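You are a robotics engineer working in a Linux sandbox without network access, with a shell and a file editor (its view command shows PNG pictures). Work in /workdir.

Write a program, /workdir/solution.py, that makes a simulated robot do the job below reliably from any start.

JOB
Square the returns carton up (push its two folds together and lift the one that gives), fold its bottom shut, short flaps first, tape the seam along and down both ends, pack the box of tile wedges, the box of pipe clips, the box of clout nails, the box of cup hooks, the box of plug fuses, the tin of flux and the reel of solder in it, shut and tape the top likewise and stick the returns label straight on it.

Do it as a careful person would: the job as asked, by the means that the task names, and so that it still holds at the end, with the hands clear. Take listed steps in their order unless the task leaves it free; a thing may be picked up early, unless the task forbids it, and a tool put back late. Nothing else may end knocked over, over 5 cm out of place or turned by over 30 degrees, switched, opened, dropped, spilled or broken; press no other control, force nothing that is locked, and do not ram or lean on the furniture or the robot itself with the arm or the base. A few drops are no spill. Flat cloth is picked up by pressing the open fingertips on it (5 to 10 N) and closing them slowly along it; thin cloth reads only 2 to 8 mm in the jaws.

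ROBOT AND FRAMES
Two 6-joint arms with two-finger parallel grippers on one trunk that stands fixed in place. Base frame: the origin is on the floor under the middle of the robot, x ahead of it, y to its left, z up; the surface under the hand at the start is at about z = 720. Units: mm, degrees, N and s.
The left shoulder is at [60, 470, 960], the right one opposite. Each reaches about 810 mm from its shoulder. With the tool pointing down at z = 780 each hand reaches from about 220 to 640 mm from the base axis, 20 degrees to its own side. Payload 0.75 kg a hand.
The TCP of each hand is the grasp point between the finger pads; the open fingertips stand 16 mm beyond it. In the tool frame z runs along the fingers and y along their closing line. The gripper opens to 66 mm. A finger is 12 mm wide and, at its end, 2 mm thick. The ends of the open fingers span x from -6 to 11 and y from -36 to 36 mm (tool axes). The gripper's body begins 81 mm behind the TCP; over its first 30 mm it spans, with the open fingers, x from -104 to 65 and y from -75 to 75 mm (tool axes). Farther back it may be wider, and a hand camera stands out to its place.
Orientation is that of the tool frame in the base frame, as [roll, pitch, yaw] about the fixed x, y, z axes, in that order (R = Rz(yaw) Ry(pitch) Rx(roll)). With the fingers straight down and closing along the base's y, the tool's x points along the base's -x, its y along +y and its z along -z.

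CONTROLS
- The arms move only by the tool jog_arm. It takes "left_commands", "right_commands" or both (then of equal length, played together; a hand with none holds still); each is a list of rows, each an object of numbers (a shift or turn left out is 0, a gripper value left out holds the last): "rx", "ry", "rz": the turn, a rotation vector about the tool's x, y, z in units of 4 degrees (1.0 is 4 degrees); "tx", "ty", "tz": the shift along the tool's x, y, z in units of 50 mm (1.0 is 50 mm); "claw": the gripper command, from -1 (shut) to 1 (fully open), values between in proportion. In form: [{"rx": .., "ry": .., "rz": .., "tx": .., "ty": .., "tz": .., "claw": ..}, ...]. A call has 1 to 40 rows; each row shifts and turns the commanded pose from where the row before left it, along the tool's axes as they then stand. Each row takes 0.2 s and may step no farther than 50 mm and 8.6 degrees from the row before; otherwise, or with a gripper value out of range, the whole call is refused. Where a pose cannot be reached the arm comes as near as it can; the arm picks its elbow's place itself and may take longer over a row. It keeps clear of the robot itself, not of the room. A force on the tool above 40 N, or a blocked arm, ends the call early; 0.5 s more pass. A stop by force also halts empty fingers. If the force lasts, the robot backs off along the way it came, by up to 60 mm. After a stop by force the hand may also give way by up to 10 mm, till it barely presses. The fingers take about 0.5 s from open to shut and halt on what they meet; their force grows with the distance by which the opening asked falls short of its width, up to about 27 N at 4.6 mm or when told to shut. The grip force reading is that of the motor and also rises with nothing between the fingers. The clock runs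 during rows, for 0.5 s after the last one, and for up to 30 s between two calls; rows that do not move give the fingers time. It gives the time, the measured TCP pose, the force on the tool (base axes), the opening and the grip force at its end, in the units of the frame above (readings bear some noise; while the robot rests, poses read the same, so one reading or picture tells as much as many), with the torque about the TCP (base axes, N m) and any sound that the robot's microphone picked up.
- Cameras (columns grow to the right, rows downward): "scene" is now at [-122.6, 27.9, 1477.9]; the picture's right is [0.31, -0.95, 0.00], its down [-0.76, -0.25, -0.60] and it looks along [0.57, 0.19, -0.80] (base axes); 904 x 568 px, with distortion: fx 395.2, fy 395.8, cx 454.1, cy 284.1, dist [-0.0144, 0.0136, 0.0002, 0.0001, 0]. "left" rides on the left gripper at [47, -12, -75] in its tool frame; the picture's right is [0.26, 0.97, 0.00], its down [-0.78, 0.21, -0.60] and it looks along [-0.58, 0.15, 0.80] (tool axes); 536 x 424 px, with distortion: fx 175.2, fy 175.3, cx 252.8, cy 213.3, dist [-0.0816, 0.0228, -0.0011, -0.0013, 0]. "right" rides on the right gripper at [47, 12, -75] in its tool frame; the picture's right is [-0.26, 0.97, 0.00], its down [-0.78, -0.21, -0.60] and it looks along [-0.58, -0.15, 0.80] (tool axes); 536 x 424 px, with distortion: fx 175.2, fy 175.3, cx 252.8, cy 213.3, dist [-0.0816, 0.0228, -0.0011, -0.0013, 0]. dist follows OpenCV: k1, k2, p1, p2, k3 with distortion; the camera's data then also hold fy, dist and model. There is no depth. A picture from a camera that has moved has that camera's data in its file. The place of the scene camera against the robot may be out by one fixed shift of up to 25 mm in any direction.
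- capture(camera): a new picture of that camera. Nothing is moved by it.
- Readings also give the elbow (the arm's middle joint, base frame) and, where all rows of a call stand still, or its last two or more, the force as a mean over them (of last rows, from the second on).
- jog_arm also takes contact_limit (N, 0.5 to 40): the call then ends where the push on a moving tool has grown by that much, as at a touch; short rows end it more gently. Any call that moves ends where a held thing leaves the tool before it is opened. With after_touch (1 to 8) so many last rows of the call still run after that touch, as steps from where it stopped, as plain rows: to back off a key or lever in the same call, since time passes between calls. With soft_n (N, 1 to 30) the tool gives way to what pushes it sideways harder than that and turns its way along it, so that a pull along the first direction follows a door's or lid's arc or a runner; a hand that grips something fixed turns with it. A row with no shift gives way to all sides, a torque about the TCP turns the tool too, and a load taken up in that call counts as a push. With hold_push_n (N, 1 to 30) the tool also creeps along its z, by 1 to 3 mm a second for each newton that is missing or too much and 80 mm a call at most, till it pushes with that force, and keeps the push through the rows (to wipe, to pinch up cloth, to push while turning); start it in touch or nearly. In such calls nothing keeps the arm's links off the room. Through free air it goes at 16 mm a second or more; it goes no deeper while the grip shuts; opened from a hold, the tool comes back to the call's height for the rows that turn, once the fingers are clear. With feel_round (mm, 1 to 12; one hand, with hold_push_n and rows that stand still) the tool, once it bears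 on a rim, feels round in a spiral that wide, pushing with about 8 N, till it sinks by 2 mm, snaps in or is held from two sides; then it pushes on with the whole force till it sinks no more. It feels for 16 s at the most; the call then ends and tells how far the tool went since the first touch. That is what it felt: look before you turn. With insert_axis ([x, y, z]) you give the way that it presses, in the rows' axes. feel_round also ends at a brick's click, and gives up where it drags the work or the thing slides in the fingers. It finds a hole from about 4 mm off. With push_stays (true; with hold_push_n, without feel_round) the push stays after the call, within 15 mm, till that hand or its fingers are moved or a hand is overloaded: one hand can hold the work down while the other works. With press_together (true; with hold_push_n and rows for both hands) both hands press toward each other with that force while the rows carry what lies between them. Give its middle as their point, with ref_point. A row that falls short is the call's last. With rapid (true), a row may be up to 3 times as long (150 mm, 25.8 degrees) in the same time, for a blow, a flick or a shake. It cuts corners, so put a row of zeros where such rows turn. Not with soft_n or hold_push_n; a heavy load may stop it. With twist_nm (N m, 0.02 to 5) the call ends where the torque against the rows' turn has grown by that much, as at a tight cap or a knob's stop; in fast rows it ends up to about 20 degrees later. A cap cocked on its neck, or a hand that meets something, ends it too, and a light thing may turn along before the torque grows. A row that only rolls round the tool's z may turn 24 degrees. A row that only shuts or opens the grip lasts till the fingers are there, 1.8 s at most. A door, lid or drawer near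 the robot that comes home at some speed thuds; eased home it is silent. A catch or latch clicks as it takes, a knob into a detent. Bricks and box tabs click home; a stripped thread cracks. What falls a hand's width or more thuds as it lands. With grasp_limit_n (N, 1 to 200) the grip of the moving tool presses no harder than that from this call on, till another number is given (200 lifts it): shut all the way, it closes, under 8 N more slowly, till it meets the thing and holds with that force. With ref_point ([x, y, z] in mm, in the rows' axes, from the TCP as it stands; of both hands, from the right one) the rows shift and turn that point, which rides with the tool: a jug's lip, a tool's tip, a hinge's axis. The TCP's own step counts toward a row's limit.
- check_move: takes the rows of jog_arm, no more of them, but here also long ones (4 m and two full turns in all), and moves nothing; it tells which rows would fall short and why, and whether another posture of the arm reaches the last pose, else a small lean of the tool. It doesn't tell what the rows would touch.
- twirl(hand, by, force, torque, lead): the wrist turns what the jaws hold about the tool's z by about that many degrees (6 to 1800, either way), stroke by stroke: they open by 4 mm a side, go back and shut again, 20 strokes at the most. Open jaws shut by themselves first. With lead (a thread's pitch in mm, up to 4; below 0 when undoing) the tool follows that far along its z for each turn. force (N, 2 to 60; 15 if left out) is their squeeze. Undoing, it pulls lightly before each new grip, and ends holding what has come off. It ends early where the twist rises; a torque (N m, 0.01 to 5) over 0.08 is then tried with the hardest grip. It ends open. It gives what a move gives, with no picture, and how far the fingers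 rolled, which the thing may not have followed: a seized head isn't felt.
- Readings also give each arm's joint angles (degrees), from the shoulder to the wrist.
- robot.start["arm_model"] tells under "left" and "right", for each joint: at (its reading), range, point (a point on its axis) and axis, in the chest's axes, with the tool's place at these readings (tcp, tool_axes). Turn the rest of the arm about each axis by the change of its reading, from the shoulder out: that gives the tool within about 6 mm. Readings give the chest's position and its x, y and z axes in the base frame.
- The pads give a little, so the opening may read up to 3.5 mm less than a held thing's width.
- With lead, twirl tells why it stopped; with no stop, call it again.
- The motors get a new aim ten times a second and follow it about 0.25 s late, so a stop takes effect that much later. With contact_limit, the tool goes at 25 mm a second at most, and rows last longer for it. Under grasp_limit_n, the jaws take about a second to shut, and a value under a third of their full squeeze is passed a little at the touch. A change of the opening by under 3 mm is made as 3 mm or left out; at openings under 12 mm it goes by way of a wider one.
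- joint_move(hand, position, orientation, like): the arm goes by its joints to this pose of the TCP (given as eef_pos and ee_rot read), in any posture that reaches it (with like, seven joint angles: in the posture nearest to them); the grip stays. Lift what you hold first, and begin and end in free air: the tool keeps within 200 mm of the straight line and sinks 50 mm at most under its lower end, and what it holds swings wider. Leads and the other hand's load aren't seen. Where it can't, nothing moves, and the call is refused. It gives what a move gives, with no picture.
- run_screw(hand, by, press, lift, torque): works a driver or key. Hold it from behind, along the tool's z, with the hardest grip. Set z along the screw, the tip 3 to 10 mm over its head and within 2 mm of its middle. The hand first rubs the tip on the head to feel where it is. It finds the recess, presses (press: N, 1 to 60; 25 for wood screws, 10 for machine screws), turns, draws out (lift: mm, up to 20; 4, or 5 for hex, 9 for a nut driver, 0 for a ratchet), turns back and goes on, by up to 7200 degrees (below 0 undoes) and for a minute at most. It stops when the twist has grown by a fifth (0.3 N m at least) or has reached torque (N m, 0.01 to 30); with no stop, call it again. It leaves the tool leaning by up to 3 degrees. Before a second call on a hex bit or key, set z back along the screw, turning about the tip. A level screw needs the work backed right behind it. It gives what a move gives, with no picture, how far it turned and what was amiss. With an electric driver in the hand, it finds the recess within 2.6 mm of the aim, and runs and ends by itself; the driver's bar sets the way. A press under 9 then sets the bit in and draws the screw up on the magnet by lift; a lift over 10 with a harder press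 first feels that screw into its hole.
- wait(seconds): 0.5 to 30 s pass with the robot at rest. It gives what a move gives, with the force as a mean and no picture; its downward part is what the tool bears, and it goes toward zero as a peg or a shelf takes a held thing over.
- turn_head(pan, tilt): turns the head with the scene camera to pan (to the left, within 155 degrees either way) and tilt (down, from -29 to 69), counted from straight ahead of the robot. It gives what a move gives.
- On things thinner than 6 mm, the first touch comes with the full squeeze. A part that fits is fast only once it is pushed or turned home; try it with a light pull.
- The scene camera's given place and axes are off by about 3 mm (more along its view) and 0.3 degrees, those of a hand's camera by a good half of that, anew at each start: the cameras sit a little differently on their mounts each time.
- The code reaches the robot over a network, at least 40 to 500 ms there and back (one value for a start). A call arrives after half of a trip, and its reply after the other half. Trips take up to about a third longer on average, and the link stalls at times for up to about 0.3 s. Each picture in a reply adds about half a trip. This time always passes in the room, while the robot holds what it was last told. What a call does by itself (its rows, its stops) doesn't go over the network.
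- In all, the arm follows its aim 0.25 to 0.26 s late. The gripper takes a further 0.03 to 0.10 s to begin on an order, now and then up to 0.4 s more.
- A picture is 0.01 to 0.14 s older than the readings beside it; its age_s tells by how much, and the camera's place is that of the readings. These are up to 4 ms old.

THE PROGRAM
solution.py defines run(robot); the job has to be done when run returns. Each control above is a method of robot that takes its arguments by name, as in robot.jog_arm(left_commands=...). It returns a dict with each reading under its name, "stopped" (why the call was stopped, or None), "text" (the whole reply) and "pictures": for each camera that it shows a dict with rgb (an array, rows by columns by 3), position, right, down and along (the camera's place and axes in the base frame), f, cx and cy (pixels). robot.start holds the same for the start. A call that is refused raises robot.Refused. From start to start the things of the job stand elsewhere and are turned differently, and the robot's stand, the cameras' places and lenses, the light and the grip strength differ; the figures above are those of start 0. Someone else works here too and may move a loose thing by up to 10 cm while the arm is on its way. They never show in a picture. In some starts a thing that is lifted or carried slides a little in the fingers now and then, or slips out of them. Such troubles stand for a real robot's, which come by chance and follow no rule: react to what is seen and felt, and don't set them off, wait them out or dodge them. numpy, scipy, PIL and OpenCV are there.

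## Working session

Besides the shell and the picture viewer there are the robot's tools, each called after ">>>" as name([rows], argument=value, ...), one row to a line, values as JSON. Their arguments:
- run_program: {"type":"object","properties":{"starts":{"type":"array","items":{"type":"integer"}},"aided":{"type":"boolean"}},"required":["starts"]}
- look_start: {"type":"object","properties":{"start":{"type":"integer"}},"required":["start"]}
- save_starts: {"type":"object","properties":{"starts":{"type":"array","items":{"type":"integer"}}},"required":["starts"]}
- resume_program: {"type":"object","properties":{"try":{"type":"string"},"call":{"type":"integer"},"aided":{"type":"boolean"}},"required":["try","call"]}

Start 0 reads:
t: 0.0
left_eef_pos: [414.5, 249.1, 964.9]
left_ee_rot: [179.5, -0.7, 179.8]
left_contact_force: [-0.8, 0.7, -0.1]
left_torque: [0.0, 0.0, -0.01]
left_gripper_width: 66.0
left_grasp_force: 0.0
left_joint angles: [32.0, 13.8, 0.0, 90.1, 0.0, 76.9, 31.8]
left_elbow: [169.9, 401.0, 1237.0]
right_eef_pos: [282.8, -51.5, 951.2]
right_ee_rot: [-179.2, -0.4, -179.8]
right_contact_force: [-0.2, 0.1, -0.1]
right_torque: [-0.02, -0.01, -0.01]
right_gripper_width: 66.0
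right_grasp_force: 0.1
right_joint angles: [62.0, 25.3, 0.0, 75.2, 0.0, 80.4, 61.7]
right_elbow: [146.2, -309.0, 1206.1]
chest position: [0.0, -0.0, 960.2]
chest axes: [[1.0, 0.0, 0.0], [0.0, 1.0, 0.0], [0.0, 0.0, 1.0]]
head pan, tilt: [18.3, 53.2]
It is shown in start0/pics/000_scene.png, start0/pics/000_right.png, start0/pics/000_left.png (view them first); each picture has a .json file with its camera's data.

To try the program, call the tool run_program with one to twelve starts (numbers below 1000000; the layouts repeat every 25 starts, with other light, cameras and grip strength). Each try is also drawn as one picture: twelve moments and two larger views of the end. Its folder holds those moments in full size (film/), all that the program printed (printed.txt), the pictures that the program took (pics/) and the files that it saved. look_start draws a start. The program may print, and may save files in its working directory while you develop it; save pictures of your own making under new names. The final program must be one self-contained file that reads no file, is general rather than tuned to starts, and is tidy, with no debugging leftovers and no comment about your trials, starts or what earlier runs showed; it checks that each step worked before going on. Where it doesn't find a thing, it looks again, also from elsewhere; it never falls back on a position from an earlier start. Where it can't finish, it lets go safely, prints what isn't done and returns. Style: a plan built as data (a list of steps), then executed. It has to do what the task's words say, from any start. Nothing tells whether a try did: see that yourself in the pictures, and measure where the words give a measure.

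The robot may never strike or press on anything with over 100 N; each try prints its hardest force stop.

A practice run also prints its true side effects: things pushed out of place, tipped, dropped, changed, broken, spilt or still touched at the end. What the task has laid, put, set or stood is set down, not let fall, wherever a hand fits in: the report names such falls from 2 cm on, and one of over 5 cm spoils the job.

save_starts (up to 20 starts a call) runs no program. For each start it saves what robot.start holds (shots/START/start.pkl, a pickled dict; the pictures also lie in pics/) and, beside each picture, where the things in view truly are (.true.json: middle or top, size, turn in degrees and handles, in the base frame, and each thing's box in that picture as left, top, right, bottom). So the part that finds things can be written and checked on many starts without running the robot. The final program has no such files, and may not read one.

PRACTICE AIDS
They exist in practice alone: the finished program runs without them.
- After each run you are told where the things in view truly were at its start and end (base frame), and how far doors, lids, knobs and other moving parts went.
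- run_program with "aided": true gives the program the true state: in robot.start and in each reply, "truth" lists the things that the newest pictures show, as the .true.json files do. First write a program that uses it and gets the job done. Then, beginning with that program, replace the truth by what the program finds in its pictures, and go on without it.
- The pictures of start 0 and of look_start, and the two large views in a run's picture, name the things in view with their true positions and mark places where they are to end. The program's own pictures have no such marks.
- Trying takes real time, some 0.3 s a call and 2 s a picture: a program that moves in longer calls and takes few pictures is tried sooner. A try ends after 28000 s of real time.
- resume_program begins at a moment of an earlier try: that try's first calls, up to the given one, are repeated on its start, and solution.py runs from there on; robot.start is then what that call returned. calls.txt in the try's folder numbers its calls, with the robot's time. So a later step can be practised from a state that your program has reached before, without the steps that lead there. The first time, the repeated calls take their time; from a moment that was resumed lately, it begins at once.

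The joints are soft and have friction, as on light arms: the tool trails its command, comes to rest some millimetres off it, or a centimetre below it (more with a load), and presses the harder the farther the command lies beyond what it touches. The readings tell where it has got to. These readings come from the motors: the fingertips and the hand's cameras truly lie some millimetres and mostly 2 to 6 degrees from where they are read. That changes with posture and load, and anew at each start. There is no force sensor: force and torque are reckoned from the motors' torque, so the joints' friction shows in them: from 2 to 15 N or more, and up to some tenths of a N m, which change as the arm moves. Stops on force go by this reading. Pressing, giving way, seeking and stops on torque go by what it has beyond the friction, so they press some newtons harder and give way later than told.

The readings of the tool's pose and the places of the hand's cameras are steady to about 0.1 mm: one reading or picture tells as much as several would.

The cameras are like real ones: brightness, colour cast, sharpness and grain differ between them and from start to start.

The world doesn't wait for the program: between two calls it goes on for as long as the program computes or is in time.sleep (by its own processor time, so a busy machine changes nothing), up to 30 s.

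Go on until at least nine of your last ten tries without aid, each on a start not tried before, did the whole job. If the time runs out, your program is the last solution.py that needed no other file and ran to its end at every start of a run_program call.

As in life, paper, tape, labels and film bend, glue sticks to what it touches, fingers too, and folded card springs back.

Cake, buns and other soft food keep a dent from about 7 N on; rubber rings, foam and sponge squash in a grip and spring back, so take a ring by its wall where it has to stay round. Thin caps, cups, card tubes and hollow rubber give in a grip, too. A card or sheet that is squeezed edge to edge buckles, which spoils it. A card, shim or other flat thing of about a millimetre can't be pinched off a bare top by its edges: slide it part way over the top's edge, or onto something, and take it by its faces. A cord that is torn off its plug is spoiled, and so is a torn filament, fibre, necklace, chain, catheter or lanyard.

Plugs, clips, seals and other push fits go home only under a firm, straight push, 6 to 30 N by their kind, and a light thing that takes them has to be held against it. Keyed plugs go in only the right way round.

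```bash
cd /workdir; ls -laR . | head -50; cat start0/pics/*.json; nproc; free -g; python3 -c "import cv2, scipy, numpy; print(cv2.__version__, scipy.__version__, numpy.__version__)"
```

```text
.:
total 16
drwxr-xr-x  4 agent agent 4096 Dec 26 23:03 .
drwxr-xr-x 22 root  root  4096 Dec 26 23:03 ..
drwxr-xr-x  2 agent agent 4096 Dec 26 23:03 pics
drwxr-xr-x  3 agent agent 4096 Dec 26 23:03 start0

./pics:
total 8
drwxr-xr-x 2 agent agent 4096 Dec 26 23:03 .
drwxr-xr-x 4 agent agent 4096 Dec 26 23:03 ..

./start0:
total 12
drwxr-xr-x 3 agent agent 4096 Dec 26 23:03 .
drwxr-xr-x 4 agent agent 4096 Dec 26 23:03 ..
drwxr-xr-x 2 agent agent 4096 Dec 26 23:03 pics

./start0/pics:
total 1280
drwxr-xr-x 2 agent agent   4096 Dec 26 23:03 .
drwxr-xr-x 3 agent agent   4096 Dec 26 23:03 ..
-rw-r--r-- 1 agent agent    275 Jan  1  1970 000_left.json
-rw-r--r-- 1 agent agent 311074 Jan  1  1970 000_left.png
-rw-r--r-- 1 agent agent    274 Jan  1  1970 000_right.json
-rw-r--r-- 1 agent agent 309013 Jan  1  1970 000_right.png
-rw-r--r-- 1 agent agent    274 Jan  1  1970 000_scene.json
-rw-r--r-- 1 agent agent 667452 Jan  1  1970 000_scene.png
{"position": [367.9, 235.6, 1040.5], "right": [-0.253, 0.9674, 0.0106], "down": [0.7837, 0.1986, 0.5886], "along": [0.5673, 0.1572, -0.8084], "f": 175.2, "cx": 252.8, "cy": 213.3, "fy": 175.3, "dist": [-0.0816, 0.0228, -0.0011, -0.0013, 0], "model": "radial", "age_s": 0.096}{"position": [235.3, -38.3, 1026.9], "right": [0.2514, 0.9678, -0.015], "down": [0.7808, -0.1936, 0.5941], "along": [0.572, -0.161, -0.8043], "f": 175.2, "cx": 252.8, "cy": 213.3, "fy": 175.3, "dist": [-0.0816, 0.0228, -0.0011, -0.0013, 0], "model": "radial", "age_s": 0.09}{"position": [-122.6, 27.9, 1477.9], "right": [0.3133, -0.9497, 0.0], "down": [-0.7603, -0.2508, -0.5992],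 "along": [0.5691, 0.1877, -0.8006], "f": 395.2, "cx": 454.1, "cy": 284.1, "fy": 395.8, "dist": [-0.0144, 0.0136, 0.0002, 0.0001, 0], "model": "radial", "age_s": 0.084}2
               total        used        free      shared  buff/cache   available
Mem:               3           0           3           0           0           3
Swap:              0           0           0
4.12.0 1.16.1 2.3.5
```

View /workdir/start0/pics/000_scene.png

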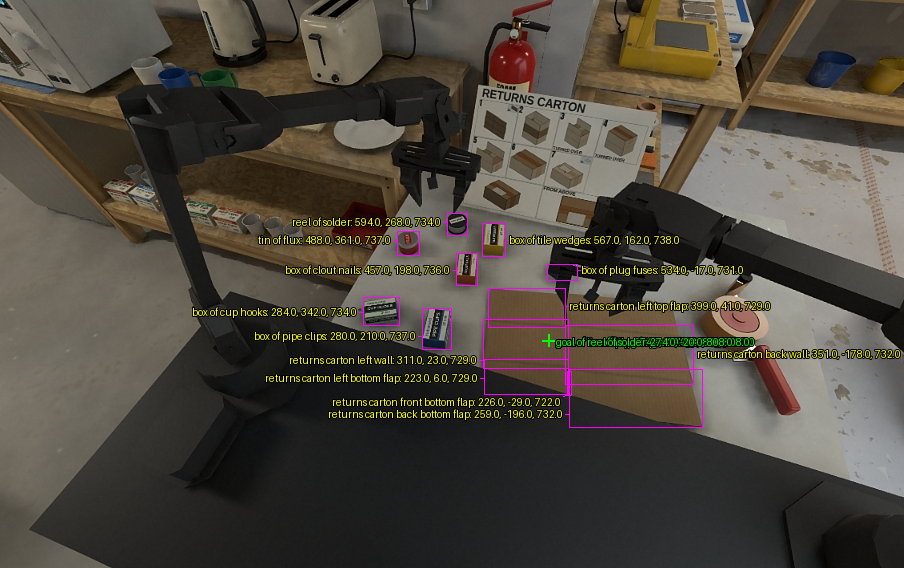

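View /workdir/start0/pics/000_right.png

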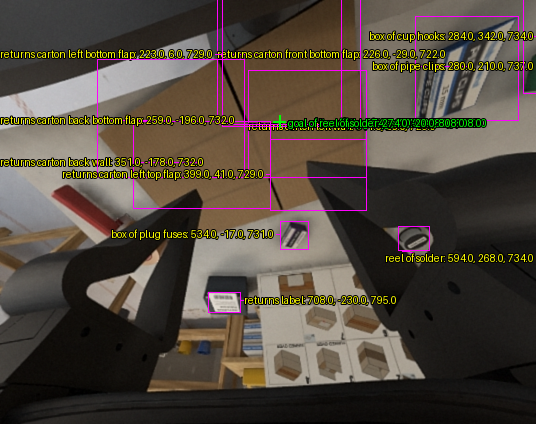

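View /workdir/start0/pics/000_left.png

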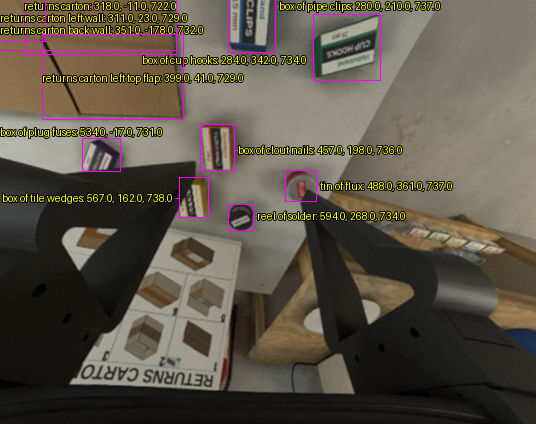

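>>> save_starts(starts=[0,1,2,3,4,5,6,7,8,9,10,11])

```text
shots/0: start.pkl, pics/000_scene.true.json, pics/000_right.true.json, pics/000_left.true.json
shots/1: start.pkl, pics/000_scene.true.json, pics/000_right.true.json, pics/000_left.true.json
shots/2: start.pkl, pics/000_scene.true.json, pics/000_right.true.json, pics/000_left.true.json
shots/3: start.pkl, pics/000_scene.true.json, pics/000_right.true.json, pics/000_left.true.json
shots/4: start.pkl, pics/000_scene.true.json, pics/000_right.true.json, pics/000_left.true.json
shots/5: start.pkl, pics/000_scene.true.json, pics/000_right.true.json, pics/000_left.true.json
shots/6: start.pkl, pics/000_scene.true.json, pics/000_right.true.json, pics/000_left.true.json
shots/7: start.pkl, pics/000_scene.true.json, pics/000_right.true.json, pics/000_left.true.json
shots/8: start.pkl, pics/000_scene.true.json, pics/000_right.true.json, pics/000_left.true.json
shots/9: start.pkl, pics/000_scene.true.json, pics/000_right.true.json, pics/000_left.true.json
shots/10: start.pkl, pics/000_scene.true.json, pics/000_right.true.json, pics/000_left.true.json
shots/11: start.pkl, pics/000_scene.true.json, pics/000_right.true.json, pics/000_left.true.json
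```

```bash
cd /workdir; ls -R shots/0; python3 -c "
import json,pickle
d=json.load(open('shots/0/pics/000_scene.true.json'))
print(type(d))
for t in (d if isinstance(d,list) else d.items()): print(t)
s=pickle.load(open('shots/0/start.pkl','rb'))
for k,v in s.items():
    if k!='pictures': print(k, v)
"
```

```text
shots/0:
pics
start.pkl

shots/0/pics:
000_left.json
000_left.png
000_left.true.json
000_right.json
000_right.png
000_right.true.json
000_scene.json
000_scene.png
000_scene.true.json
<class 'dict'>
('time_s', 0.0)
('things', [{'name': 'returns carton', 'centre': [318.0, -11.0, 722.0], 'size': [240.0, 101.0, 4.0], 'yaw': -79.0, 'tilt': 0, 'foot_top_z': [720.0, 723.0]}, {'name': 'box of tile wedges', 'centre': [567.0, 162.0, 738.0], 'size': [75.0, 50.0, 36.0], 'yaw': 11.0, 'tilt': 0, 'foot_top_z': [720.0, 756.0], 'box': [482, 223, 505, 256]}, {'name': 'returns carton inside', 'top': [274.0, -20.0, 808.0], 'size': [228.0, 158.0], 'yaw': -79.0}, {'name': 'box of pipe clips', 'centre': [280.0, 210.0, 737.0], 'size': [75.0, 48.0, 34.0], 'yaw': 10.0, 'tilt': 0, 'foot_top_z': [720.0, 754.0], 'box': [422, 308, 451, 349]}, {'name': 'box of clout nails', 'centre': [457.0, 198.0, 736.0], 'size': [70.0, 45.0, 32.0], 'yaw': 13.0, 'tilt': 0, 'foot_top_z': [720.0, 752.0], 'box': [456, 253, 477, 285]}, {'name': 'box of cup hooks', 'centre': [284.0, 342.0, 734.0], 'size': [70.0, 45.0, 28.0], 'yaw': -62.0, 'tilt': 0, 'foot_top_z': [720.0, 748.0], 'box': [363, 297, 399, 325]}, {'name': 'box of plug fuses', 'centre': [534.0, -17.0, 731.0], 'size': [60.0, 40.0, 22.0], 'yaw': -28.0, 'tilt': 0, 'foot_top_z': [720.0, 742.0], 'box': [547, 264, 577, 280]}, {'name': 'tin of flux', 'centre': [488.0, 361.0, 737.0], 'size': [52.0, 52.0, 34.0], 'yaw': 29.0, 'tilt': 0, 'foot_top_z': [720.0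, 754.0], 'box': [397, 231, 419, 255]}, {'name': 'reel of solder', 'centre': [594.0, 268.0, 734.0], 'size': [52.0, 52.0, 28.0], 'yaw': -48.0, 'tilt': 0, 'foot_top_z': [720.0, 748.0], 'box': [447, 213, 467, 235]}, {'name': 'returns label', 'centre': [708.0, -230.0, 795.0], 'size': [76.0, 114.0, 0.0], 'yaw': -99.0, 'tilt': 0, 'foot_top_z': [794.0, 796.0]}, {'name': 'returns carton left wall', 'centre': [311.0, 23.0, 729.0], 'moves': 'turns', 'axis': [-0.98, -0.2, 0.0], 'pivot': [328.0, -60.0, 730.0], 'now': 2.0, 'shut_open': [90.0, 0.0], 'box': [483, 319, 568, 368]}, {'name': 'returns carton front bottom flap', 'centre': [226.0, -29.0, 722.0], 'handles': [[184.0, 2.0, 722.0]], 'moves': 'turns', 'axis': [-0.2, 0.98, 0.0], 'pivot': [268.0, -21.0, 722.0], 'now': 0.0, 'shut_open': [90.0, 0.0], 'box': [567, 371, 571, 395]}, {'name': 'returns carton left bottom flap', 'centre': [223.0, 6.0, 729.0], 'handles': [[194.0, -28.0, 730.0]], 'moves': 'turns', 'axis': [0.2, -0.98, 0.03], 'pivot': [265.0, 14.0, 729.0], 'now': 0.0, 'shut_open': [90.0, 0.0], 'box': [484, 359, 568, 394]}, {'name': 'returns carton back wall', 'centre': [351.0, -178.0, 732.0], 'moves': 'turns', 'axis': [-0.98, -0.2, 0.0], 'pivot': [375.0, -295.0, 730.0], 'now': 178.0, 'shut_open': [90.0, 0.0], 'box': [565, 325, 693, 384]}, {'name': 'returns carton back bottom flap', 'centre': [259.0, -196.0, 732.0], 'handles': [[233.0, -241.0, 732.0]], 'moves': 'turns', 'axis': [0.2, -0.98, 0.0], 'pivot': [301.0, -188.0, 732.0], 'now': 0.0, 'shut_open': [90.0, 0.0], 'box': [569, 369, 702, 427]}, {'name': 'returns carton left top flap', 'centre': [399.0, 41.0, 729.0], 'handles': [[433.0, 48.0, 729.0]], 'moves': 'turns', 'axis': [-0.2, 0.98, -0.03], 'pivot': [357.0, 33.0, 729.0], 'now': 0.0, 'shut_open': [90.0, 0.0], 'box': [488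, 288, 565, 327]}])
stopped None
text t: 0.0
left_eef_pos: [414.5, 249.1, 964.9]
left_ee_rot: [179.5, -0.7, 179.8]
left_contact_force: [-0.8, 0.7, -0.1]
left_torque: [0.0, 0.0, -0.01]
left_gripper_width: 66.0
left_grasp_force: 0.0
left_joint angles: [32.0, 13.8, 0.0, 90.1, 0.0, 76.9, 31.8]
left_elbow: [169.9, 401.0, 1237.0]
right_eef_pos: [282.8, -51.5, 951.2]
right_ee_rot: [-179.2, -0.4, -179.8]
right_contact_force: [-0.2, 0.1, -0.1]
right_torque: [-0.02, -0.01, -0.01]
right_gripper_width: 66.0
right_grasp_force: 0.1
right_joint angles: [62.0, 25.3, 0.0, 75.2, 0.0, 80.4, 61.7]
right_elbow: [146.2, -309.0, 1206.1]
chest position: [0.0, -0.0, 960.2]
chest axes: [[1.0, 0.0, 0.0], [0.0, 1.0, 0.0], [0.0, 0.0, 1.0]]
head pan, tilt: [18.3, 53.2]
t 0.0
left_eef_pos [414.5, 249.1, 964.9]
left_ee_rot [179.5, -0.7, 179.8]
left_contact_force [-0.8, 0.7, -0.1]
left_torque [0.0, 0.0, -0.01]
left_gripper_width 66.0
left_grasp_force 0.0
left_joint angles [32.0, 13.8, 0.0, 90.1, 0.0, 76.9, 31.8]
left_elbow [169.9, 401.0, 1237.0]
right_eef_pos [282.8, -51.5, 951.2]
right_ee_rot [-179.2, -0.4, -179.8]
right_contact_force [-0.2, 0.1, -0.1]
right_torque [-0.02, -0.01, -0.01]
right_gripper_width 66.0
right_grasp_force 0.1
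right_joint angles [62.0, 25.3, 0.0, 75.2, 0.0, 80.4, 61.7]
right_elbow [146.2, -309.0, 1206.1]
chest position [0.0, -0.0, 960.2]
chest axes [[1.0, 0.0, 0.0], [0.0, 1.0, 0.0], [0.0, 0.0, 1.0]]
head pan, tilt [18.3, 53.2]
arm_model {'left': {'at': [31.97, 13.83, 0.0, 90.1, -0.02, 76.92, 31.75], 'range': [[-175.0, 175.0], [-104.0, 70.0], [0.0, 0.0], [2.0, 178.0], [-175.0, 175.0], [-105.0, 126.0], [-175.0, 175.0]], 'point': [[60.0, 470.0, -48.0], [60.0, 470.0, 0.0], [60.0, 470.0, 0.0], [169.9, 401.4, 277.1], [334.6, 298.6, 228.9], [416.9, 247.2, 204.8], [415.6, 248.1, 100.1]], 'axis': [[0.0, 0.0, -1.0], [0.5295, 0.8483, 0.0], [0.0, 0.0, 0.0], [0.5295, 0.8483, 0.0], [-0.8233, 0.5139, 0.2408], [0.5296, 0.8483, 0.0003], [0.0125, -0.0082, 0.9999]], 'slides': [False, False, False, False, False, False, False], 'tcp': [414.5, 248.9, 5.1], 'tool_axes': [[-0.9999, 0.0031, 0.0117], [0.0032, 1.0, 0.0081], [-0.0117, 0.0082, -0.9999]]}, 'right': {'at': [61.96, 25.33, 0.0, 75.18, 0.0, 80.36, 61.67], 'range': [[-175.0, 175.0], [-104.0, 70.0], [0.0, 0.0], [2.0, 178.0], [-175.0, 175.0], [-105.0, 126.0], [-175.0, 175.0]], 'point': [[60.0, -470.0, -48.0], [60.0, -470.0, 0.0], [60.0, -470.0, 0.0], [145.6, -309.2, 245.7], [238.1, -135.7, 209.2], [284.3, -48.9, 191.0], [283.5, -50.3, 86.3]], 'axis': [[0.0, 0.0, 1.0], [-0.8826, 0.47, 0.0], [0.0, 0.0, 0.0], [-0.8826, 0.47, 0.0], [0.4622, 0.8678, -0.1824], [-0.8826, 0.47, -0.0001], [-0.0071, -0.0134, -0.9999]], 'slides': [False, False, False, False, False, False, False], 'tcp': [282.9, -51.6, -8.7], 'tool_axes': [[-1.0, -0.0044, 0.0063], [-0.0044, 0.9999, -0.0134], [-0.0063, -0.0134, -0.9999]]}}
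```

>>> save_starts(starts=[12,13,14,15,16,17,18,19,20,21,22,23,24])

```text
shots/12: start.pkl, pics/000_scene.true.json, pics/000_right.true.json, pics/000_left.true.json
shots/13: start.pkl, pics/000_scene.true.json, pics/000_right.true.json, pics/000_left.true.json
shots/14: start.pkl, pics/000_scene.true.json, pics/000_right.true.json, pics/000_left.true.json
shots/15: start.pkl, pics/000_scene.true.json, pics/000_right.true.json, pics/000_left.true.json
shots/16: start.pkl, pics/000_scene.true.json, pics/000_right.true.json, pics/000_left.true.json
shots/17: start.pkl, pics/000_scene.true.json, pics/000_right.true.json, pics/000_left.true.json
shots/18: start.pkl, pics/000_scene.true.json, pics/000_right.true.json, pics/000_left.true.json
shots/19: start.pkl, pics/000_scene.true.json, pics/000_right.true.json, pics/000_left.true.json
shots/20: start.pkl, pics/000_scene.true.json, pics/000_right.true.json, pics/000_left.true.json
shots/21: start.pkl, pics/000_scene.true.json, pics/000_right.true.json, pics/000_left.true.json
shots/22: start.pkl, pics/000_scene.true.json, pics/000_right.true.json, pics/000_left.true.json
shots/23: start.pkl, pics/000_scene.true.json, pics/000_right.true.json, pics/000_left.true.json
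shots/24: start.pkl, pics/000_scene.true.json, pics/000_right.true.json, pics/000_left.true.json
```

```bash
cd /workdir; mkdir -p w; python3 -c "
import json,pickle,cv2,numpy as np
for k in range(0,25,9):
  ims=[]
  for s in range(k,min(k+9,25)):
    im=cv2.imread(f'shots/{s}/pics/000_scene.png')[40:480,250:904]
    cv2.putText(im,str(s),(10,40),0,1.2,(0,255,255),2)
    ims.append(im)
  while len(ims)<9: ims.append(ims[0]*0)
  cv2.imwrite(f'w/all{k}.jpg',np.vstack([np.hstack(ims[i:i+3]) for i in (0,3,6)]))
for s in range(25):
  th={}
  for c in ('scene','left','right'):
    for t in json.load(open(f'shots/{s}/pics/000_{c}.true.json'))['things']: th[t['name']]=t
  st=pickle.load(open(f'shots/{s}/start.pkl','rb'))
  print(s,[(n,th[n].get('centre',th[n].get('top')),th[n]['size'],th[n]['yaw']) for n in th if n in('returns carton','returns carton inside','returns label') or 'tape' in n], st['head pan, tilt'])
"
```

```text
0 [('returns carton', [318.0, -11.0, 722.0], [240.0, 101.0, 4.0], -79.0), ('returns carton inside', [274.0, -20.0, 808.0], [228.0, 158.0], -79.0), ('returns label', [708.0, -230.0, 795.0], [76.0, 114.0, 0.0], -99.0)] [18.3, 53.2]
1 [('returns carton', [350.0, -133.0, 722.0], [240.0, 101.0, 4.0], -90.0), ('returns carton inside', [305.0, -133.0, 808.0], [228.0, 158.0], -90.0), ('returns label', [676.0, -369.0, 795.0], [76.0, 114.0, 0.0], -117.0)] [-10.6, 48.9]
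2 [('returns carton', [398.0, 5.0, 722.0], [240.0, 101.0, 4.0], -114.0), ('returns carton inside', [357.0, 23.0, 808.0], [228.0, 158.0], -114.0), ('returns label', [713.0, -268.0, 795.0], [76.0, 114.0, 0.0], -61.0)] [0.6, 46.6]
3 [('returns carton', [363.0, -121.0, 722.0], [240.0, 101.0, 4.0], -68.0), ('returns carton inside', [321.0, -137.0, 808.0], [228.0, 158.0], -68.0), ('returns label', [716.0, -377.0, 795.0], [76.0, 114.0, 0.0], -93.0)] [-2.3, 47.6]
4 [('returns carton', [417.0, 23.0, 722.0], [240.0, 101.0, 4.0], -87.0), ('returns carton inside', [372.0, 20.0, 808.0], [228.0, 158.0], -87.0), ('returns label', [677.0, -321.0, 795.0], [76.0, 114.0, 0.0], -55.0)] [-4.0, 48.8]
5 [('returns carton', [400.0, -37.0, 722.0], [240.0, 101.0, 4.0], -97.0), ('returns carton inside', [356.0, -32.0, 808.0], [228.0, 158.0], -97.0), ('returns label', [695.0, -368.0, 795.0], [76.0, 114.0, 0.0], -98.0)] [-11.3, 55.1]
6 [('returns carton', [345.0, -14.0, 722.0], [240.0, 101.0, 4.0], -77.0), ('returns carton inside', [302.0, -23.0, 808.0], [228.0, 158.0], -77.0), ('returns label', [640.0, -264.0, 795.0], [76.0, 114.0, 0.0], -83.0)] [19.3, 52.2]
7 [('returns carton', [390.0, -75.0, 722.0], [240.0, 101.0, 4.0], -90.0), ('returns carton inside', [345.0, -75.0, 808.0], [228.0, 158.0], -90.0), ('returns label', [615.0, -395.0, 795.0], [76.0, 114.0, 0.0], -90.0)] [-0.3, 45.6]
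8 [('returns carton', [372.0, -98.0, 722.0], [240.0, 101.0, 4.0], -91.0), ('returns carton inside', [328.0, -97.0, 808.0], [228.0, 158.0], -91.0), ('returns label', [670.0, -415.0, 795.0], [76.0, 114.0, 0.0], -82.0)] [10.0, 62.5]
9 [('returns carton', [361.0, -6.0, 722.0], [240.0, 101.0, 4.0], -98.0), ('returns carton inside', [317.0, 0.0, 808.0], [228.0, 158.0], -98.0), ('returns label', [714.0, -248.0, 795.0], [76.0, 114.0, 0.0], -80.0)] [15.0, 52.6]
10 [('returns carton', [338.0, -8.0, 722.0], [240.0, 101.0, 4.0], -86.0), ('returns carton inside', [294.0, -11.0, 808.0], [228.0, 158.0], -86.0), ('returns label', [668.0, -308.0, 795.0], [76.0, 114.0, 0.0], -93.0)] [-13.8, 57.5]
11 [('returns carton', [390.0, 25.0, 722.0], [240.0, 101.0, 4.0], -90.0), ('returns carton inside', [345.0, 25.0, 808.0], [228.0, 158.0], -90.0), ('returns label', [615.0, -295.0, 795.0], [76.0, 114.0, 0.0], -90.0)] [7.0, 52.6]
12 [('returns carton', [422.0, 46.0, 722.0], [240.0, 101.0, 4.0], -93.0), ('returns carton inside', [377.0, 49.0, 808.0], [228.0, 158.0], -93.0), ('returns label', [693.0, -279.0, 795.0], [76.0, 114.0, 0.0], -55.0)] [0.4, 55.1]
13 [('returns carton', [420.0, -94.0, 722.0], [240.0, 101.0, 4.0], -105.0), ('returns carton inside', [377.0, -82.0, 808.0], [228.0, 158.0], -105.0), ('returns label', [621.0, -388.0, 795.0], [76.0, 114.0, 0.0], -91.0)] [-10.3, 47.8]
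14 [('returns carton', [331.0, -51.0, 722.0], [240.0, 101.0, 4.0], -87.0), ('returns carton inside', [286.0, -54.0, 808.0], [228.0, 158.0], -87.0), ('returns label', [632.0, -312.0, 795.0], [76.0, 114.0, 0.0], -106.0)] [6.5, 50.6]
15 [('returns carton inside', [375.0, -99.0, 808.0], [228.0, 158.0], -83.0), ('returns label', [666.0, -359.0, 795.0], [76.0, 114.0, 0.0], -75.0)] [2.2, 43.8]
16 [('returns carton inside', [440.0, -3.0, 808.0], [228.0, 158.0], -103.0), ('returns label', [688.0, -267.0, 795.0], [76.0, 114.0, 0.0], -99.0)] [-0.8, 40.8]
17 [('returns carton', [393.0, 6.0, 722.0], [240.0, 101.0, 4.0], -85.0), ('returns carton inside', [349.0, 2.0, 808.0], [228.0, 158.0], -85.0), ('returns label', [654.0, -297.0, 795.0], [76.0, 114.0, 0.0], -85.0)] [3.5, 57.1]
18 [('returns carton inside', [433.0, 38.0, 808.0], [228.0, 158.0], -101.0), ('returns label', [665.0, -245.0, 795.0], [76.0, 114.0, 0.0], -90.0)] [7.9, 41.5]
19 [('returns carton inside', [230.0, -54.0, 808.0], [228.0, 158.0], -73.0), ('returns label', [583.0, -363.0, 795.0], [76.0, 114.0, 0.0], -87.0)] [-9.6, 59.6]
20 [('returns carton', [329.0, 11.0, 722.0], [240.0, 101.0, 4.0], -88.0), ('returns carton inside', [285.0, 9.0, 808.0], [228.0, 158.0], -88.0), ('returns label', [712.0, -249.0, 795.0], [76.0, 114.0, 0.0], -87.0)] [18.4, 51.1]
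21 [('returns carton', [307.0, -8.0, 722.0], [240.0, 101.0, 4.0], -81.0), ('returns carton inside', [263.0, -15.0, 808.0], [228.0, 158.0], -81.0), ('returns label', [711.0, -259.0, 795.0], [76.0, 114.0, 0.0], -77.0)] [16.8, 57.3]
22 [('returns carton', [390.0, 25.0, 722.0], [240.0, 101.0, 4.0], -90.0), ('returns carton inside', [345.0, 25.0, 808.0], [228.0, 158.0], -90.0), ('returns label', [615.0, -295.0, 795.0], [76.0, 114.0, 0.0], -90.0)] [-4.3, 60.9]
23 [('returns carton', [397.0, -17.0, 722.0], [240.0, 101.0, 4.0], -95.0), ('returns carton inside', [353.0, -13.0, 808.0], [228.0, 158.0], -95.0), ('returns label', [638.0, -261.0, 795.0], [76.0, 114.0, 0.0], -89.0)] [19.7, 56.8]
24 [('returns carton', [370.0, -33.0, 722.0], [240.0, 101.0, 4.0], -103.0), ('returns carton inside', [327.0, -23.0, 808.0], [228.0, 158.0], -103.0), ('returns label', [548.0, -317.0, 795.0], [76.0, 114.0, 0.0], -58.0)] [-12.0, 60.3]
```

View /workdir/w/all0.jpg

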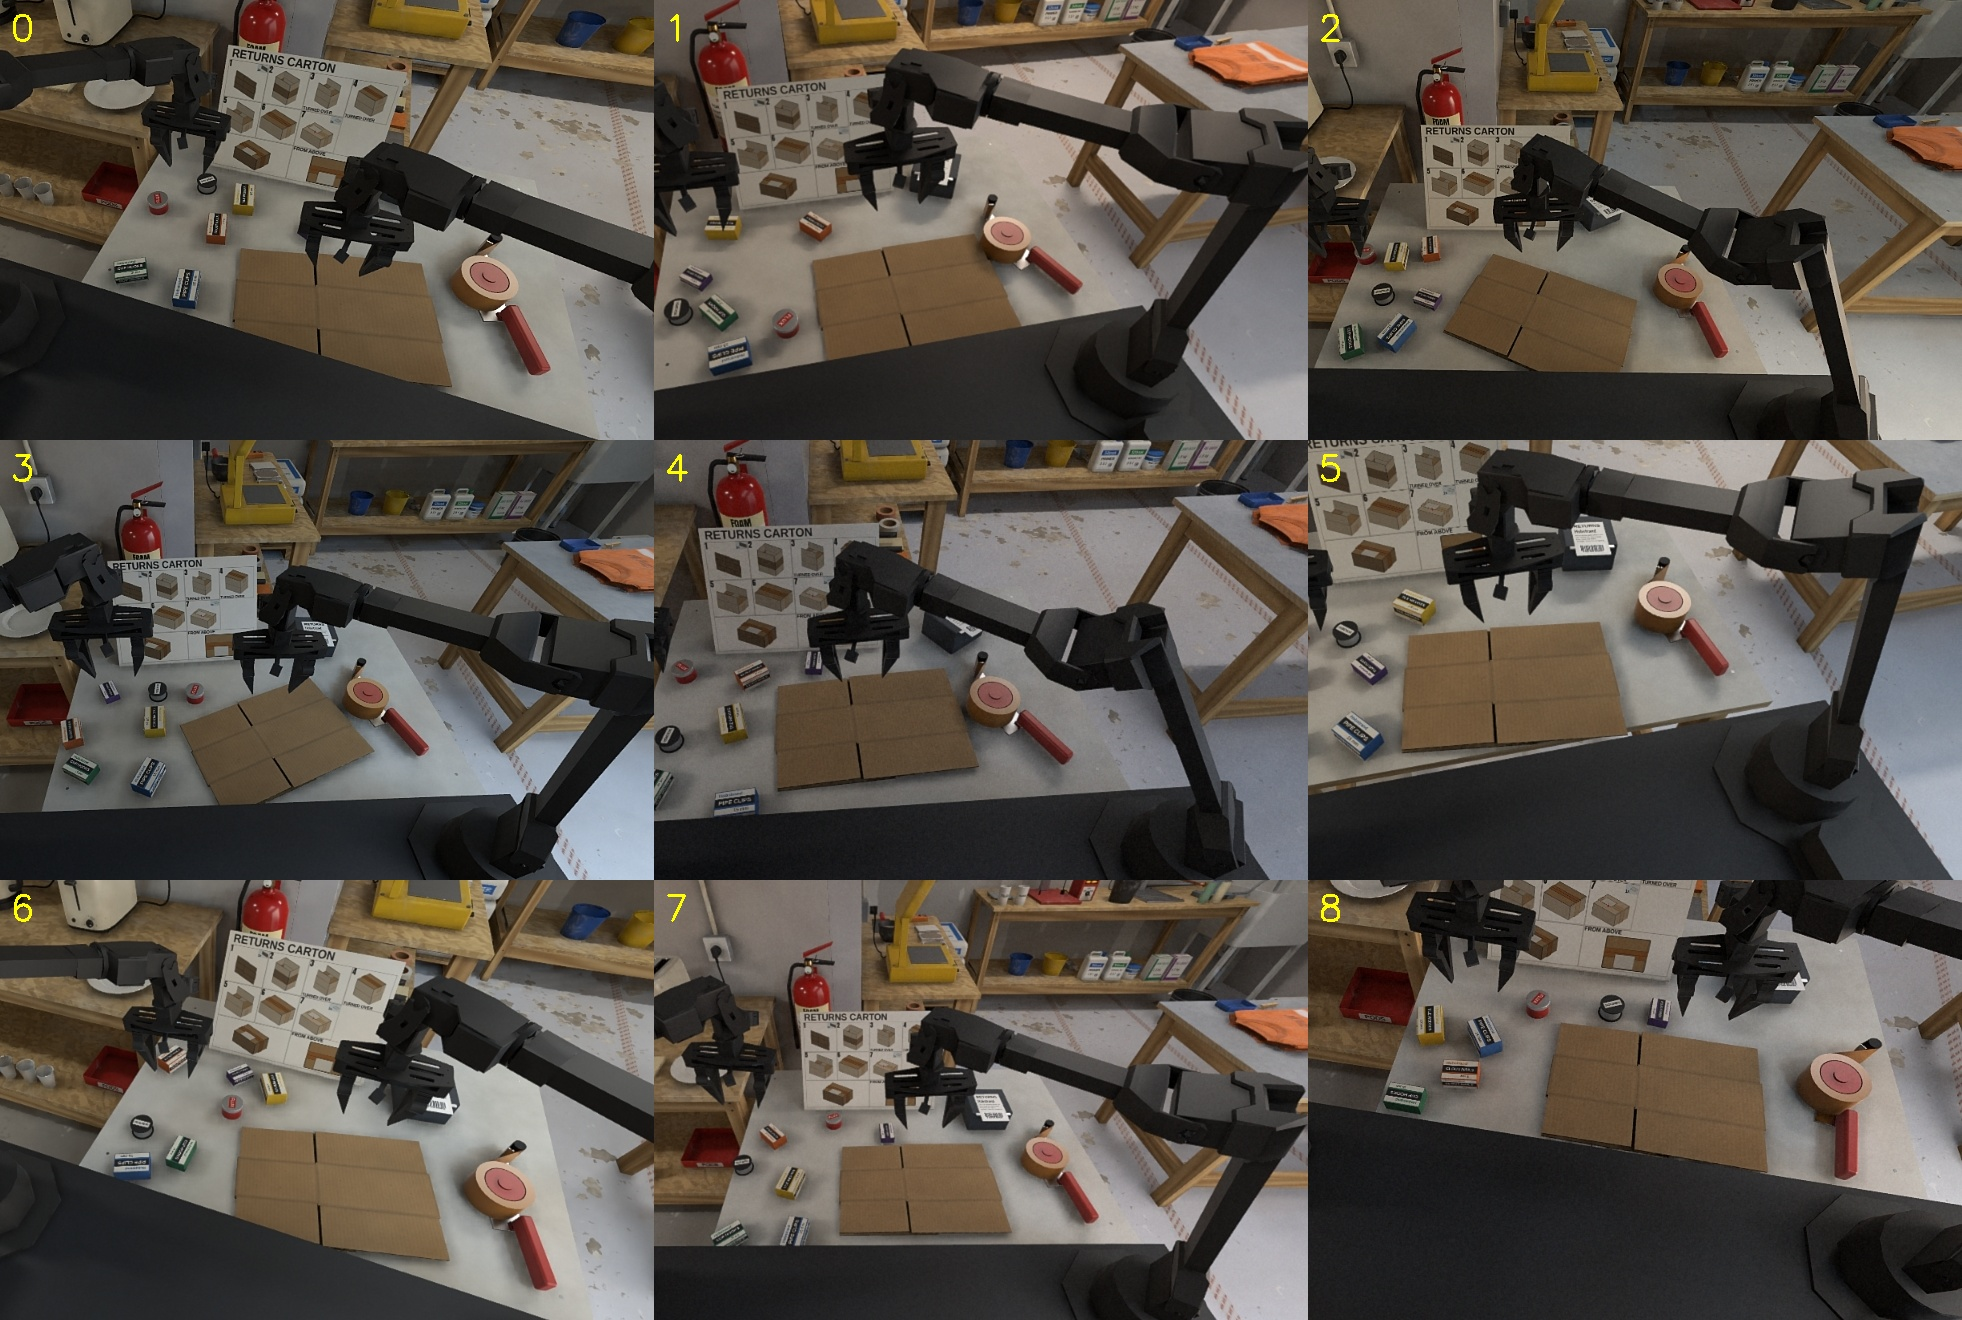

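```bash
cd /workdir
python3 - <<'EOF'
import json,pickle
for s in range(25):
  th={}
  for c in ('scene','left','right'):
    for t in json.load(open(f'shots/{s}/pics/000_{c}.true.json'))['things']: th[t['name']]=t
  if s in (5,7): 
    for n,t in th.items():
      if 'box of' not in n: print(t)
  st=pickle.load(open(f'shots/{s}/start.pkl','rb'))
  print(s, st['left_eef_pos'], st['right_eef_pos'], st['pictures']['scene']['position'], st['pictures']['scene']['f'], sorted(set(th)-set()) if s==0 else len(th))
print({k:(v if k!='rgb' else v.shape) for k,v in st['pictures']['left'].items()})
EOF
cat > solution.py <<'EOF'
import numpy as np
from scipy.spatial.transform import Rotation as Rot
def run(robot):
    r=robot.start
    def pose(r,h): return np.array(r[h+'_eef_pos']), Rot.from_euler('xyz',r[h+'_ee_rot'],degrees=True)
    def go(h,p,eul):
        r=robot.joint_move(hand=h,position=list(p),orientation=list(eul))
        print(r['text'])
        return r
    go('left',(300,450,1000),(180,0,180))
    go('right',(300,-450,1000),(180,0,180))
    r=robot.turn_head(pan=0,tilt=45); print(r.keys(), r['pictures'].keys())
    r=robot.capture(camera='scene'); print(r.keys(), r['text']); print(r.get('truth'))
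    r=robot.capture(camera='right'); print(r.get('truth'))
    go('left',(520,60,900),(180,-20,180))
    robot.capture(camera='left')
    go('left',(560,0,880),(180,-40,180))
    robot.capture(camera='left')
    go('left',(300,450,1000),(180,0,180))
    go('right',(560,-380,880),(180,0,180))
    robot.capture(camera='right')
    go('right',(430,-400,880),(180,0,180))
    robot.capture(camera='right')
    go('right',(370,-430,880),(180,0,180))
    robot.capture(camera='right')
    r=robot.jog_arm(right_commands=[{'tz':0.1}])
    print(r['text'],r['pictures'].keys())
EOF
```

```text
0 [414.5, 249.1, 964.9] [282.8, -51.5, 951.2] [-122.6   27.9 1477.9] 395.2 ['box of clout nails', 'box of cup hooks', 'box of pipe clips', 'box of plug fuses', 'box of tile wedges', 'reel of solder', 'returns carton', 'returns carton back bottom flap', 'returns carton back wall', 'returns carton front bottom flap', 'returns carton inside', 'returns carton left bottom flap', 'returns carton left top flap', 'returns carton left wall', 'returns label', 'tin of flux']
1 [322.7, 143.3, 1049.1] [314.8, -158.8, 1055.2] [-114.2  -17.4 1484.8] 403.7 16
2 [350.1, 331.6, 975.8] [349.2, -45.6, 994.7] [-1.0980e+02  1.0000e+00  1.4885e+03] 354.2 16
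3 [326.7, 134.2, 1057.2] [324.2, -138.2, 1004.4] [-111.1   -3.9 1487. ] 354.7 16
4 [408.6, 339.2, 956.6] [350.8, -31.4, 972.8] [-112.7   -6.7 1484.9] 419.7 16
{'name': 'returns carton', 'centre': [400.0, -37.0, 722.0], 'size': [240.0, 101.0, 4.0], 'yaw': -97.0, 'tilt': 0, 'foot_top_z': [720.0, 723.0]}
{'name': 'returns carton inside', 'top': [356.0, -32.0, 808.0], 'size': [228.0, 158.0], 'yaw': -97.0}
{'name': 'tin of flux', 'centre': [469.0, 293.0, 737.0], 'size': [52.0, 52.0, 34.0], 'yaw': 11.0, 'tilt': 0, 'foot_top_z': [720.0, 754.0], 'box': [456, 122, 521, 159]}
{'name': 'reel of solder', 'centre': [569.0, 188.0, 734.0], 'size': [52.0, 52.0, 28.0], 'yaw': 49.0, 'tilt': 0, 'foot_top_z': [720.0, 748.0]}
{'name': 'returns label', 'centre': [695.0, -368.0, 795.0], 'size': [76.0, 114.0, 0.0], 'yaw': -98.0, 'tilt': 0, 'foot_top_z': [794.0, 796.0], 'box': [185, 271, 215, 294]}
{'name': 'returns carton back bottom flap', 'centre': [286.0, -194.0, 732.0], 'handles': [[247.0, -229.0, 732.0]], 'moves': 'turns', 'axis': [-0.12, -0.99, 0.0], 'pivot': [329.0, -200.0, 732.0], 'now': 0.0, 'shut_open': [90.0, 0.0], 'box': [116, 57, 269, 140]}
{'name': 'returns carton back wall', 'centre': [379.0, -206.0, 732.0], 'moves': 'turns', 'axis': [-0.99, 0.12, 0.0], 'pivot': [364.0, -325.0, 730.0], 'now': 178.0, 'shut_open': [90.0, 0.0], 'box': [140, 119, 275, 187]}
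{'name': 'returns carton front bottom flap', 'centre': [307.0, -26.0, 722.0], 'handles': [[277.0, 17.0, 722.0]], 'moves': 'turns', 'axis': [0.12, 0.99, 0.0], 'pivot': [350.0, -31.0, 722.0], 'now': 0.0, 'shut_open': [90.0, 0.0], 'box': [263, 37, 384, 122]}
{'name': 'returns carton left bottom flap', 'centre': [315.0, 9.0, 729.0], 'handles': [[277.0, -14.0, 730.0]], 'moves': 'turns', 'axis': [-0.12, -0.99, 0.03], 'pivot': [358.0, 3.0, 729.0], 'now': 0.0, 'shut_open': [90.0, 0.0], 'box': [268, 40, 385, 125]}
{'name': 'returns carton left wall', 'centre': [404.0, -3.0, 729.0], 'moves': 'turns', 'axis': [-0.99, 0.12, 0.0], 'pivot': [394.0, -87.0, 730.0], 'now': 2.0, 'shut_open': [90.0, 0.0], 'box': [271, 107, 372, 174]}
{'name': 'returns carton back top flap', 'centre': [472.0, -218.0, 732.0], 'handles': [[507.0, -222.0, 732.0]], 'moves': 'turns', 'axis': [0.12, 0.99, 0.0], 'pivot': [429.0, -212.0, 732.0], 'now': 0.0, 'shut_open': [90.0, 0.0], 'box': [166, 175, 275, 215]}
5 [369.9, 192.8, 983.4] [336.0, -106.3, 988.6] [-122.4  -16.9 1475. ] 465.1 16
6 [370.8, 260.5, 953.5] [340.8, -89.4, 1002.5] [-121.9   29.8 1479.5] 395.7 16
{'name': 'returns carton', 'centre': [390.0, -75.0, 722.0], 'size': [240.0, 101.0, 4.0], 'yaw': -90.0, 'tilt': 0, 'foot_top_z': [720.0, 723.0]}
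{'name': 'returns carton inside', 'top': [345.0, -75.0, 808.0], 'size': [228.0, 158.0], 'yaw': -90.0}
{'name': 'tin of flux', 'centre': [621.0, 72.0, 737.0], 'size': [52.0, 52.0, 34.0], 'yaw': -66.0, 'tilt': 0, 'foot_top_z': [720.0, 754.0]}
{'name': 'reel of solder', 'centre': [452.0, 312.0, 734.0], 'size': [52.0, 52.0, 28.0], 'yaw': -78.0, 'tilt': 0, 'foot_top_z': [720.0, 748.0], 'box': [489, 80, 581, 129]}
{'name': 'returns label', 'centre': [615.0, -395.0, 795.0], 'size': [76.0, 114.0, 0.0], 'yaw': -90.0, 'tilt': 0, 'foot_top_z': [794.0, 796.0], 'box': [187, 236, 214, 265]}
{'name': 'returns carton front bottom flap', 'centre': [296.0, -75.0, 722.0], 'handles': [[261.0, -36.0, 722.0]], 'moves': 'turns', 'axis': [0.0, 1.0, 0.0], 'pivot': [339.0, -75.0, 722.0], 'now': 0.0, 'shut_open': [90.0, 0.0], 'box': [250, 15, 363, 115]}
{'name': 'returns carton left bottom flap', 'centre': [300.0, -40.0, 729.0], 'handles': [[265.0, -67.0, 730.0]], 'moves': 'turns', 'axis': [0.0, -1.0, 0.03], 'pivot': [343.0, -40.0, 729.0], 'now': 0.0, 'shut_open': [90.0, 0.0], 'box': [253, 18, 364, 117]}
{'name': 'returns carton left wall', 'centre': [390.0, -40.0, 729.0], 'moves': 'turns', 'axis': [-1.0, 0.0, 0.0], 'pivot': [390.0, -125.0, 730.0], 'now': 2.0, 'shut_open': [90.0, 0.0], 'box': [264, 84, 361, 162]}
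{'name': 'returns carton back bottom flap', 'centre': [296.0, -245.0, 732.0], 'handles': [[261.0, -284.0, 732.0]], 'moves': 'turns', 'axis': [0.0, -1.0, 0.0], 'pivot': [339.0, -245.0, 732.0], 'now': 0.0, 'shut_open': [90.0, 0.0], 'box': [131, 57, 262, 147]}
{'name': 'returns carton back wall', 'centre': [390.0, -245.0, 732.0], 'moves': 'turns', 'axis': [-1.0, 0.0, 0.0], 'pivot': [390.0, -365.0, 730.0], 'now': 178.0, 'shut_open': [90.0, 0.0], 'box': [156, 111, 276, 186]}
{'name': 'returns carton left top flap', 'centre': [480.0, -40.0, 729.0], 'handles': [[515.0, -40.0, 729.0]], 'moves': 'turns', 'axis': [0.0, 1.0, -0.03], 'pivot': [437.0, -40.0, 729.0], 'now': 0.0, 'shut_open': [90.0, 0.0], 'box': [276, 140, 355, 193]}
7 [359.6, 213.1, 1055.6] [328.1, -128.7, 1027.2] [-1.0870e+02 -4.0000e-01  1.4903e+03] 338.8 16
8 [320.9, 147.4, 1014.7] [366.6, -197.4, 966.5] [-132.9   13.1 1464.5] 440.2 16
9 [429.2, 306.2, 985.6] [351.6, -23.2, 987.7] [-120.4   23.3 1478.8] 367.9 16
10 [372.5, 188.2, 1015.9] [280.5, -66.5, 1033.3] [-126.6  -19.8 1471.5] 358.6 16
11 [433.3, 417.4, 1024.2] [346.5, -60.8, 985.9] [-118.    10.9 1478.8] 406.3 16
12 [424.9, 401.7, 1026.0] [347.2, -55.3, 983.3] [-1.207e+02  5.000e-01  1.475e+03] 343.8 16
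13 [366.9, 198.4, 993.1] [319.0, -150.9, 1010.8] [-112.8  -17.  1486.6] 435.9 16
14 [368.7, 195.0, 1020.9] [345.6, -67.6, 1001.2] [-115.3   10.5 1482. ] 394.7 16
15 [272.9, 94.9, 1058.0] [374.7, -181.9, 1002.3] [-106.7    3.9 1493.6] 351.5 16
16 [391.1, 301.3, 1028.3] [282.1, -56.5, 954.7] [-1.0370e+02 -1.4000e+00  1.4987e+03] 452.2 16
17 [433.5, 277.1, 967.7] [285.4, -37.2, 929.5] [-123.6    5.2 1472.1] 371.8 16
18 [317.7, 272.4, 1059.4] [351.9, -0.0, 954.4] [-105.3   14.1 1497.5] 356.5 16
19 [434.2, 259.4, 991.9] [340.2, -91.6, 976.7] [-128.3  -13.4 1468.6] 474.5 16
20 [382.6, 283.3, 993.4] [285.9, -28.3, 929.2] [-120.    29.  1481.2] 434.0 16
21 [412.7, 279.9, 976.2] [351.1, -24.6, 956.1] [-127.4   24.  1471.8] 435.3 16
22 [412.9, 305.4, 961.1] [352.4, -20.2, 990.1] [-129.4   -5.9 1466.8] 420.8 16
23 [341.5, 240.5, 1009.4] [286.4, -37.0, 1044.9] [-128.    28.2 1472.4] 403.8 16
24 [370.7, 191.4, 1023.9] [279.8, -70.3, 1045.3] [-130.   -16.3 1467.6] 363.7 16
{'position': array([ 324.2,  178.2, 1099.2]), 'right': array([-0.2522,  0.9675,  0.0146]), 'down': array([0.7835, 0.1954, 0.59  ]), 'along': array([ 0.5679,  0.1602, -0.8073]), 'f': 175.2, 'cx': 252.8, 'cy': 213.3, 'fy': 175.3, 'dist': array([-0.0816,  0.0228, -0.0011, -0.0013,  0.    ]), 'model': 'radial', 'age_s': 0.076, 'rgb': (424, 536, 3)}
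```

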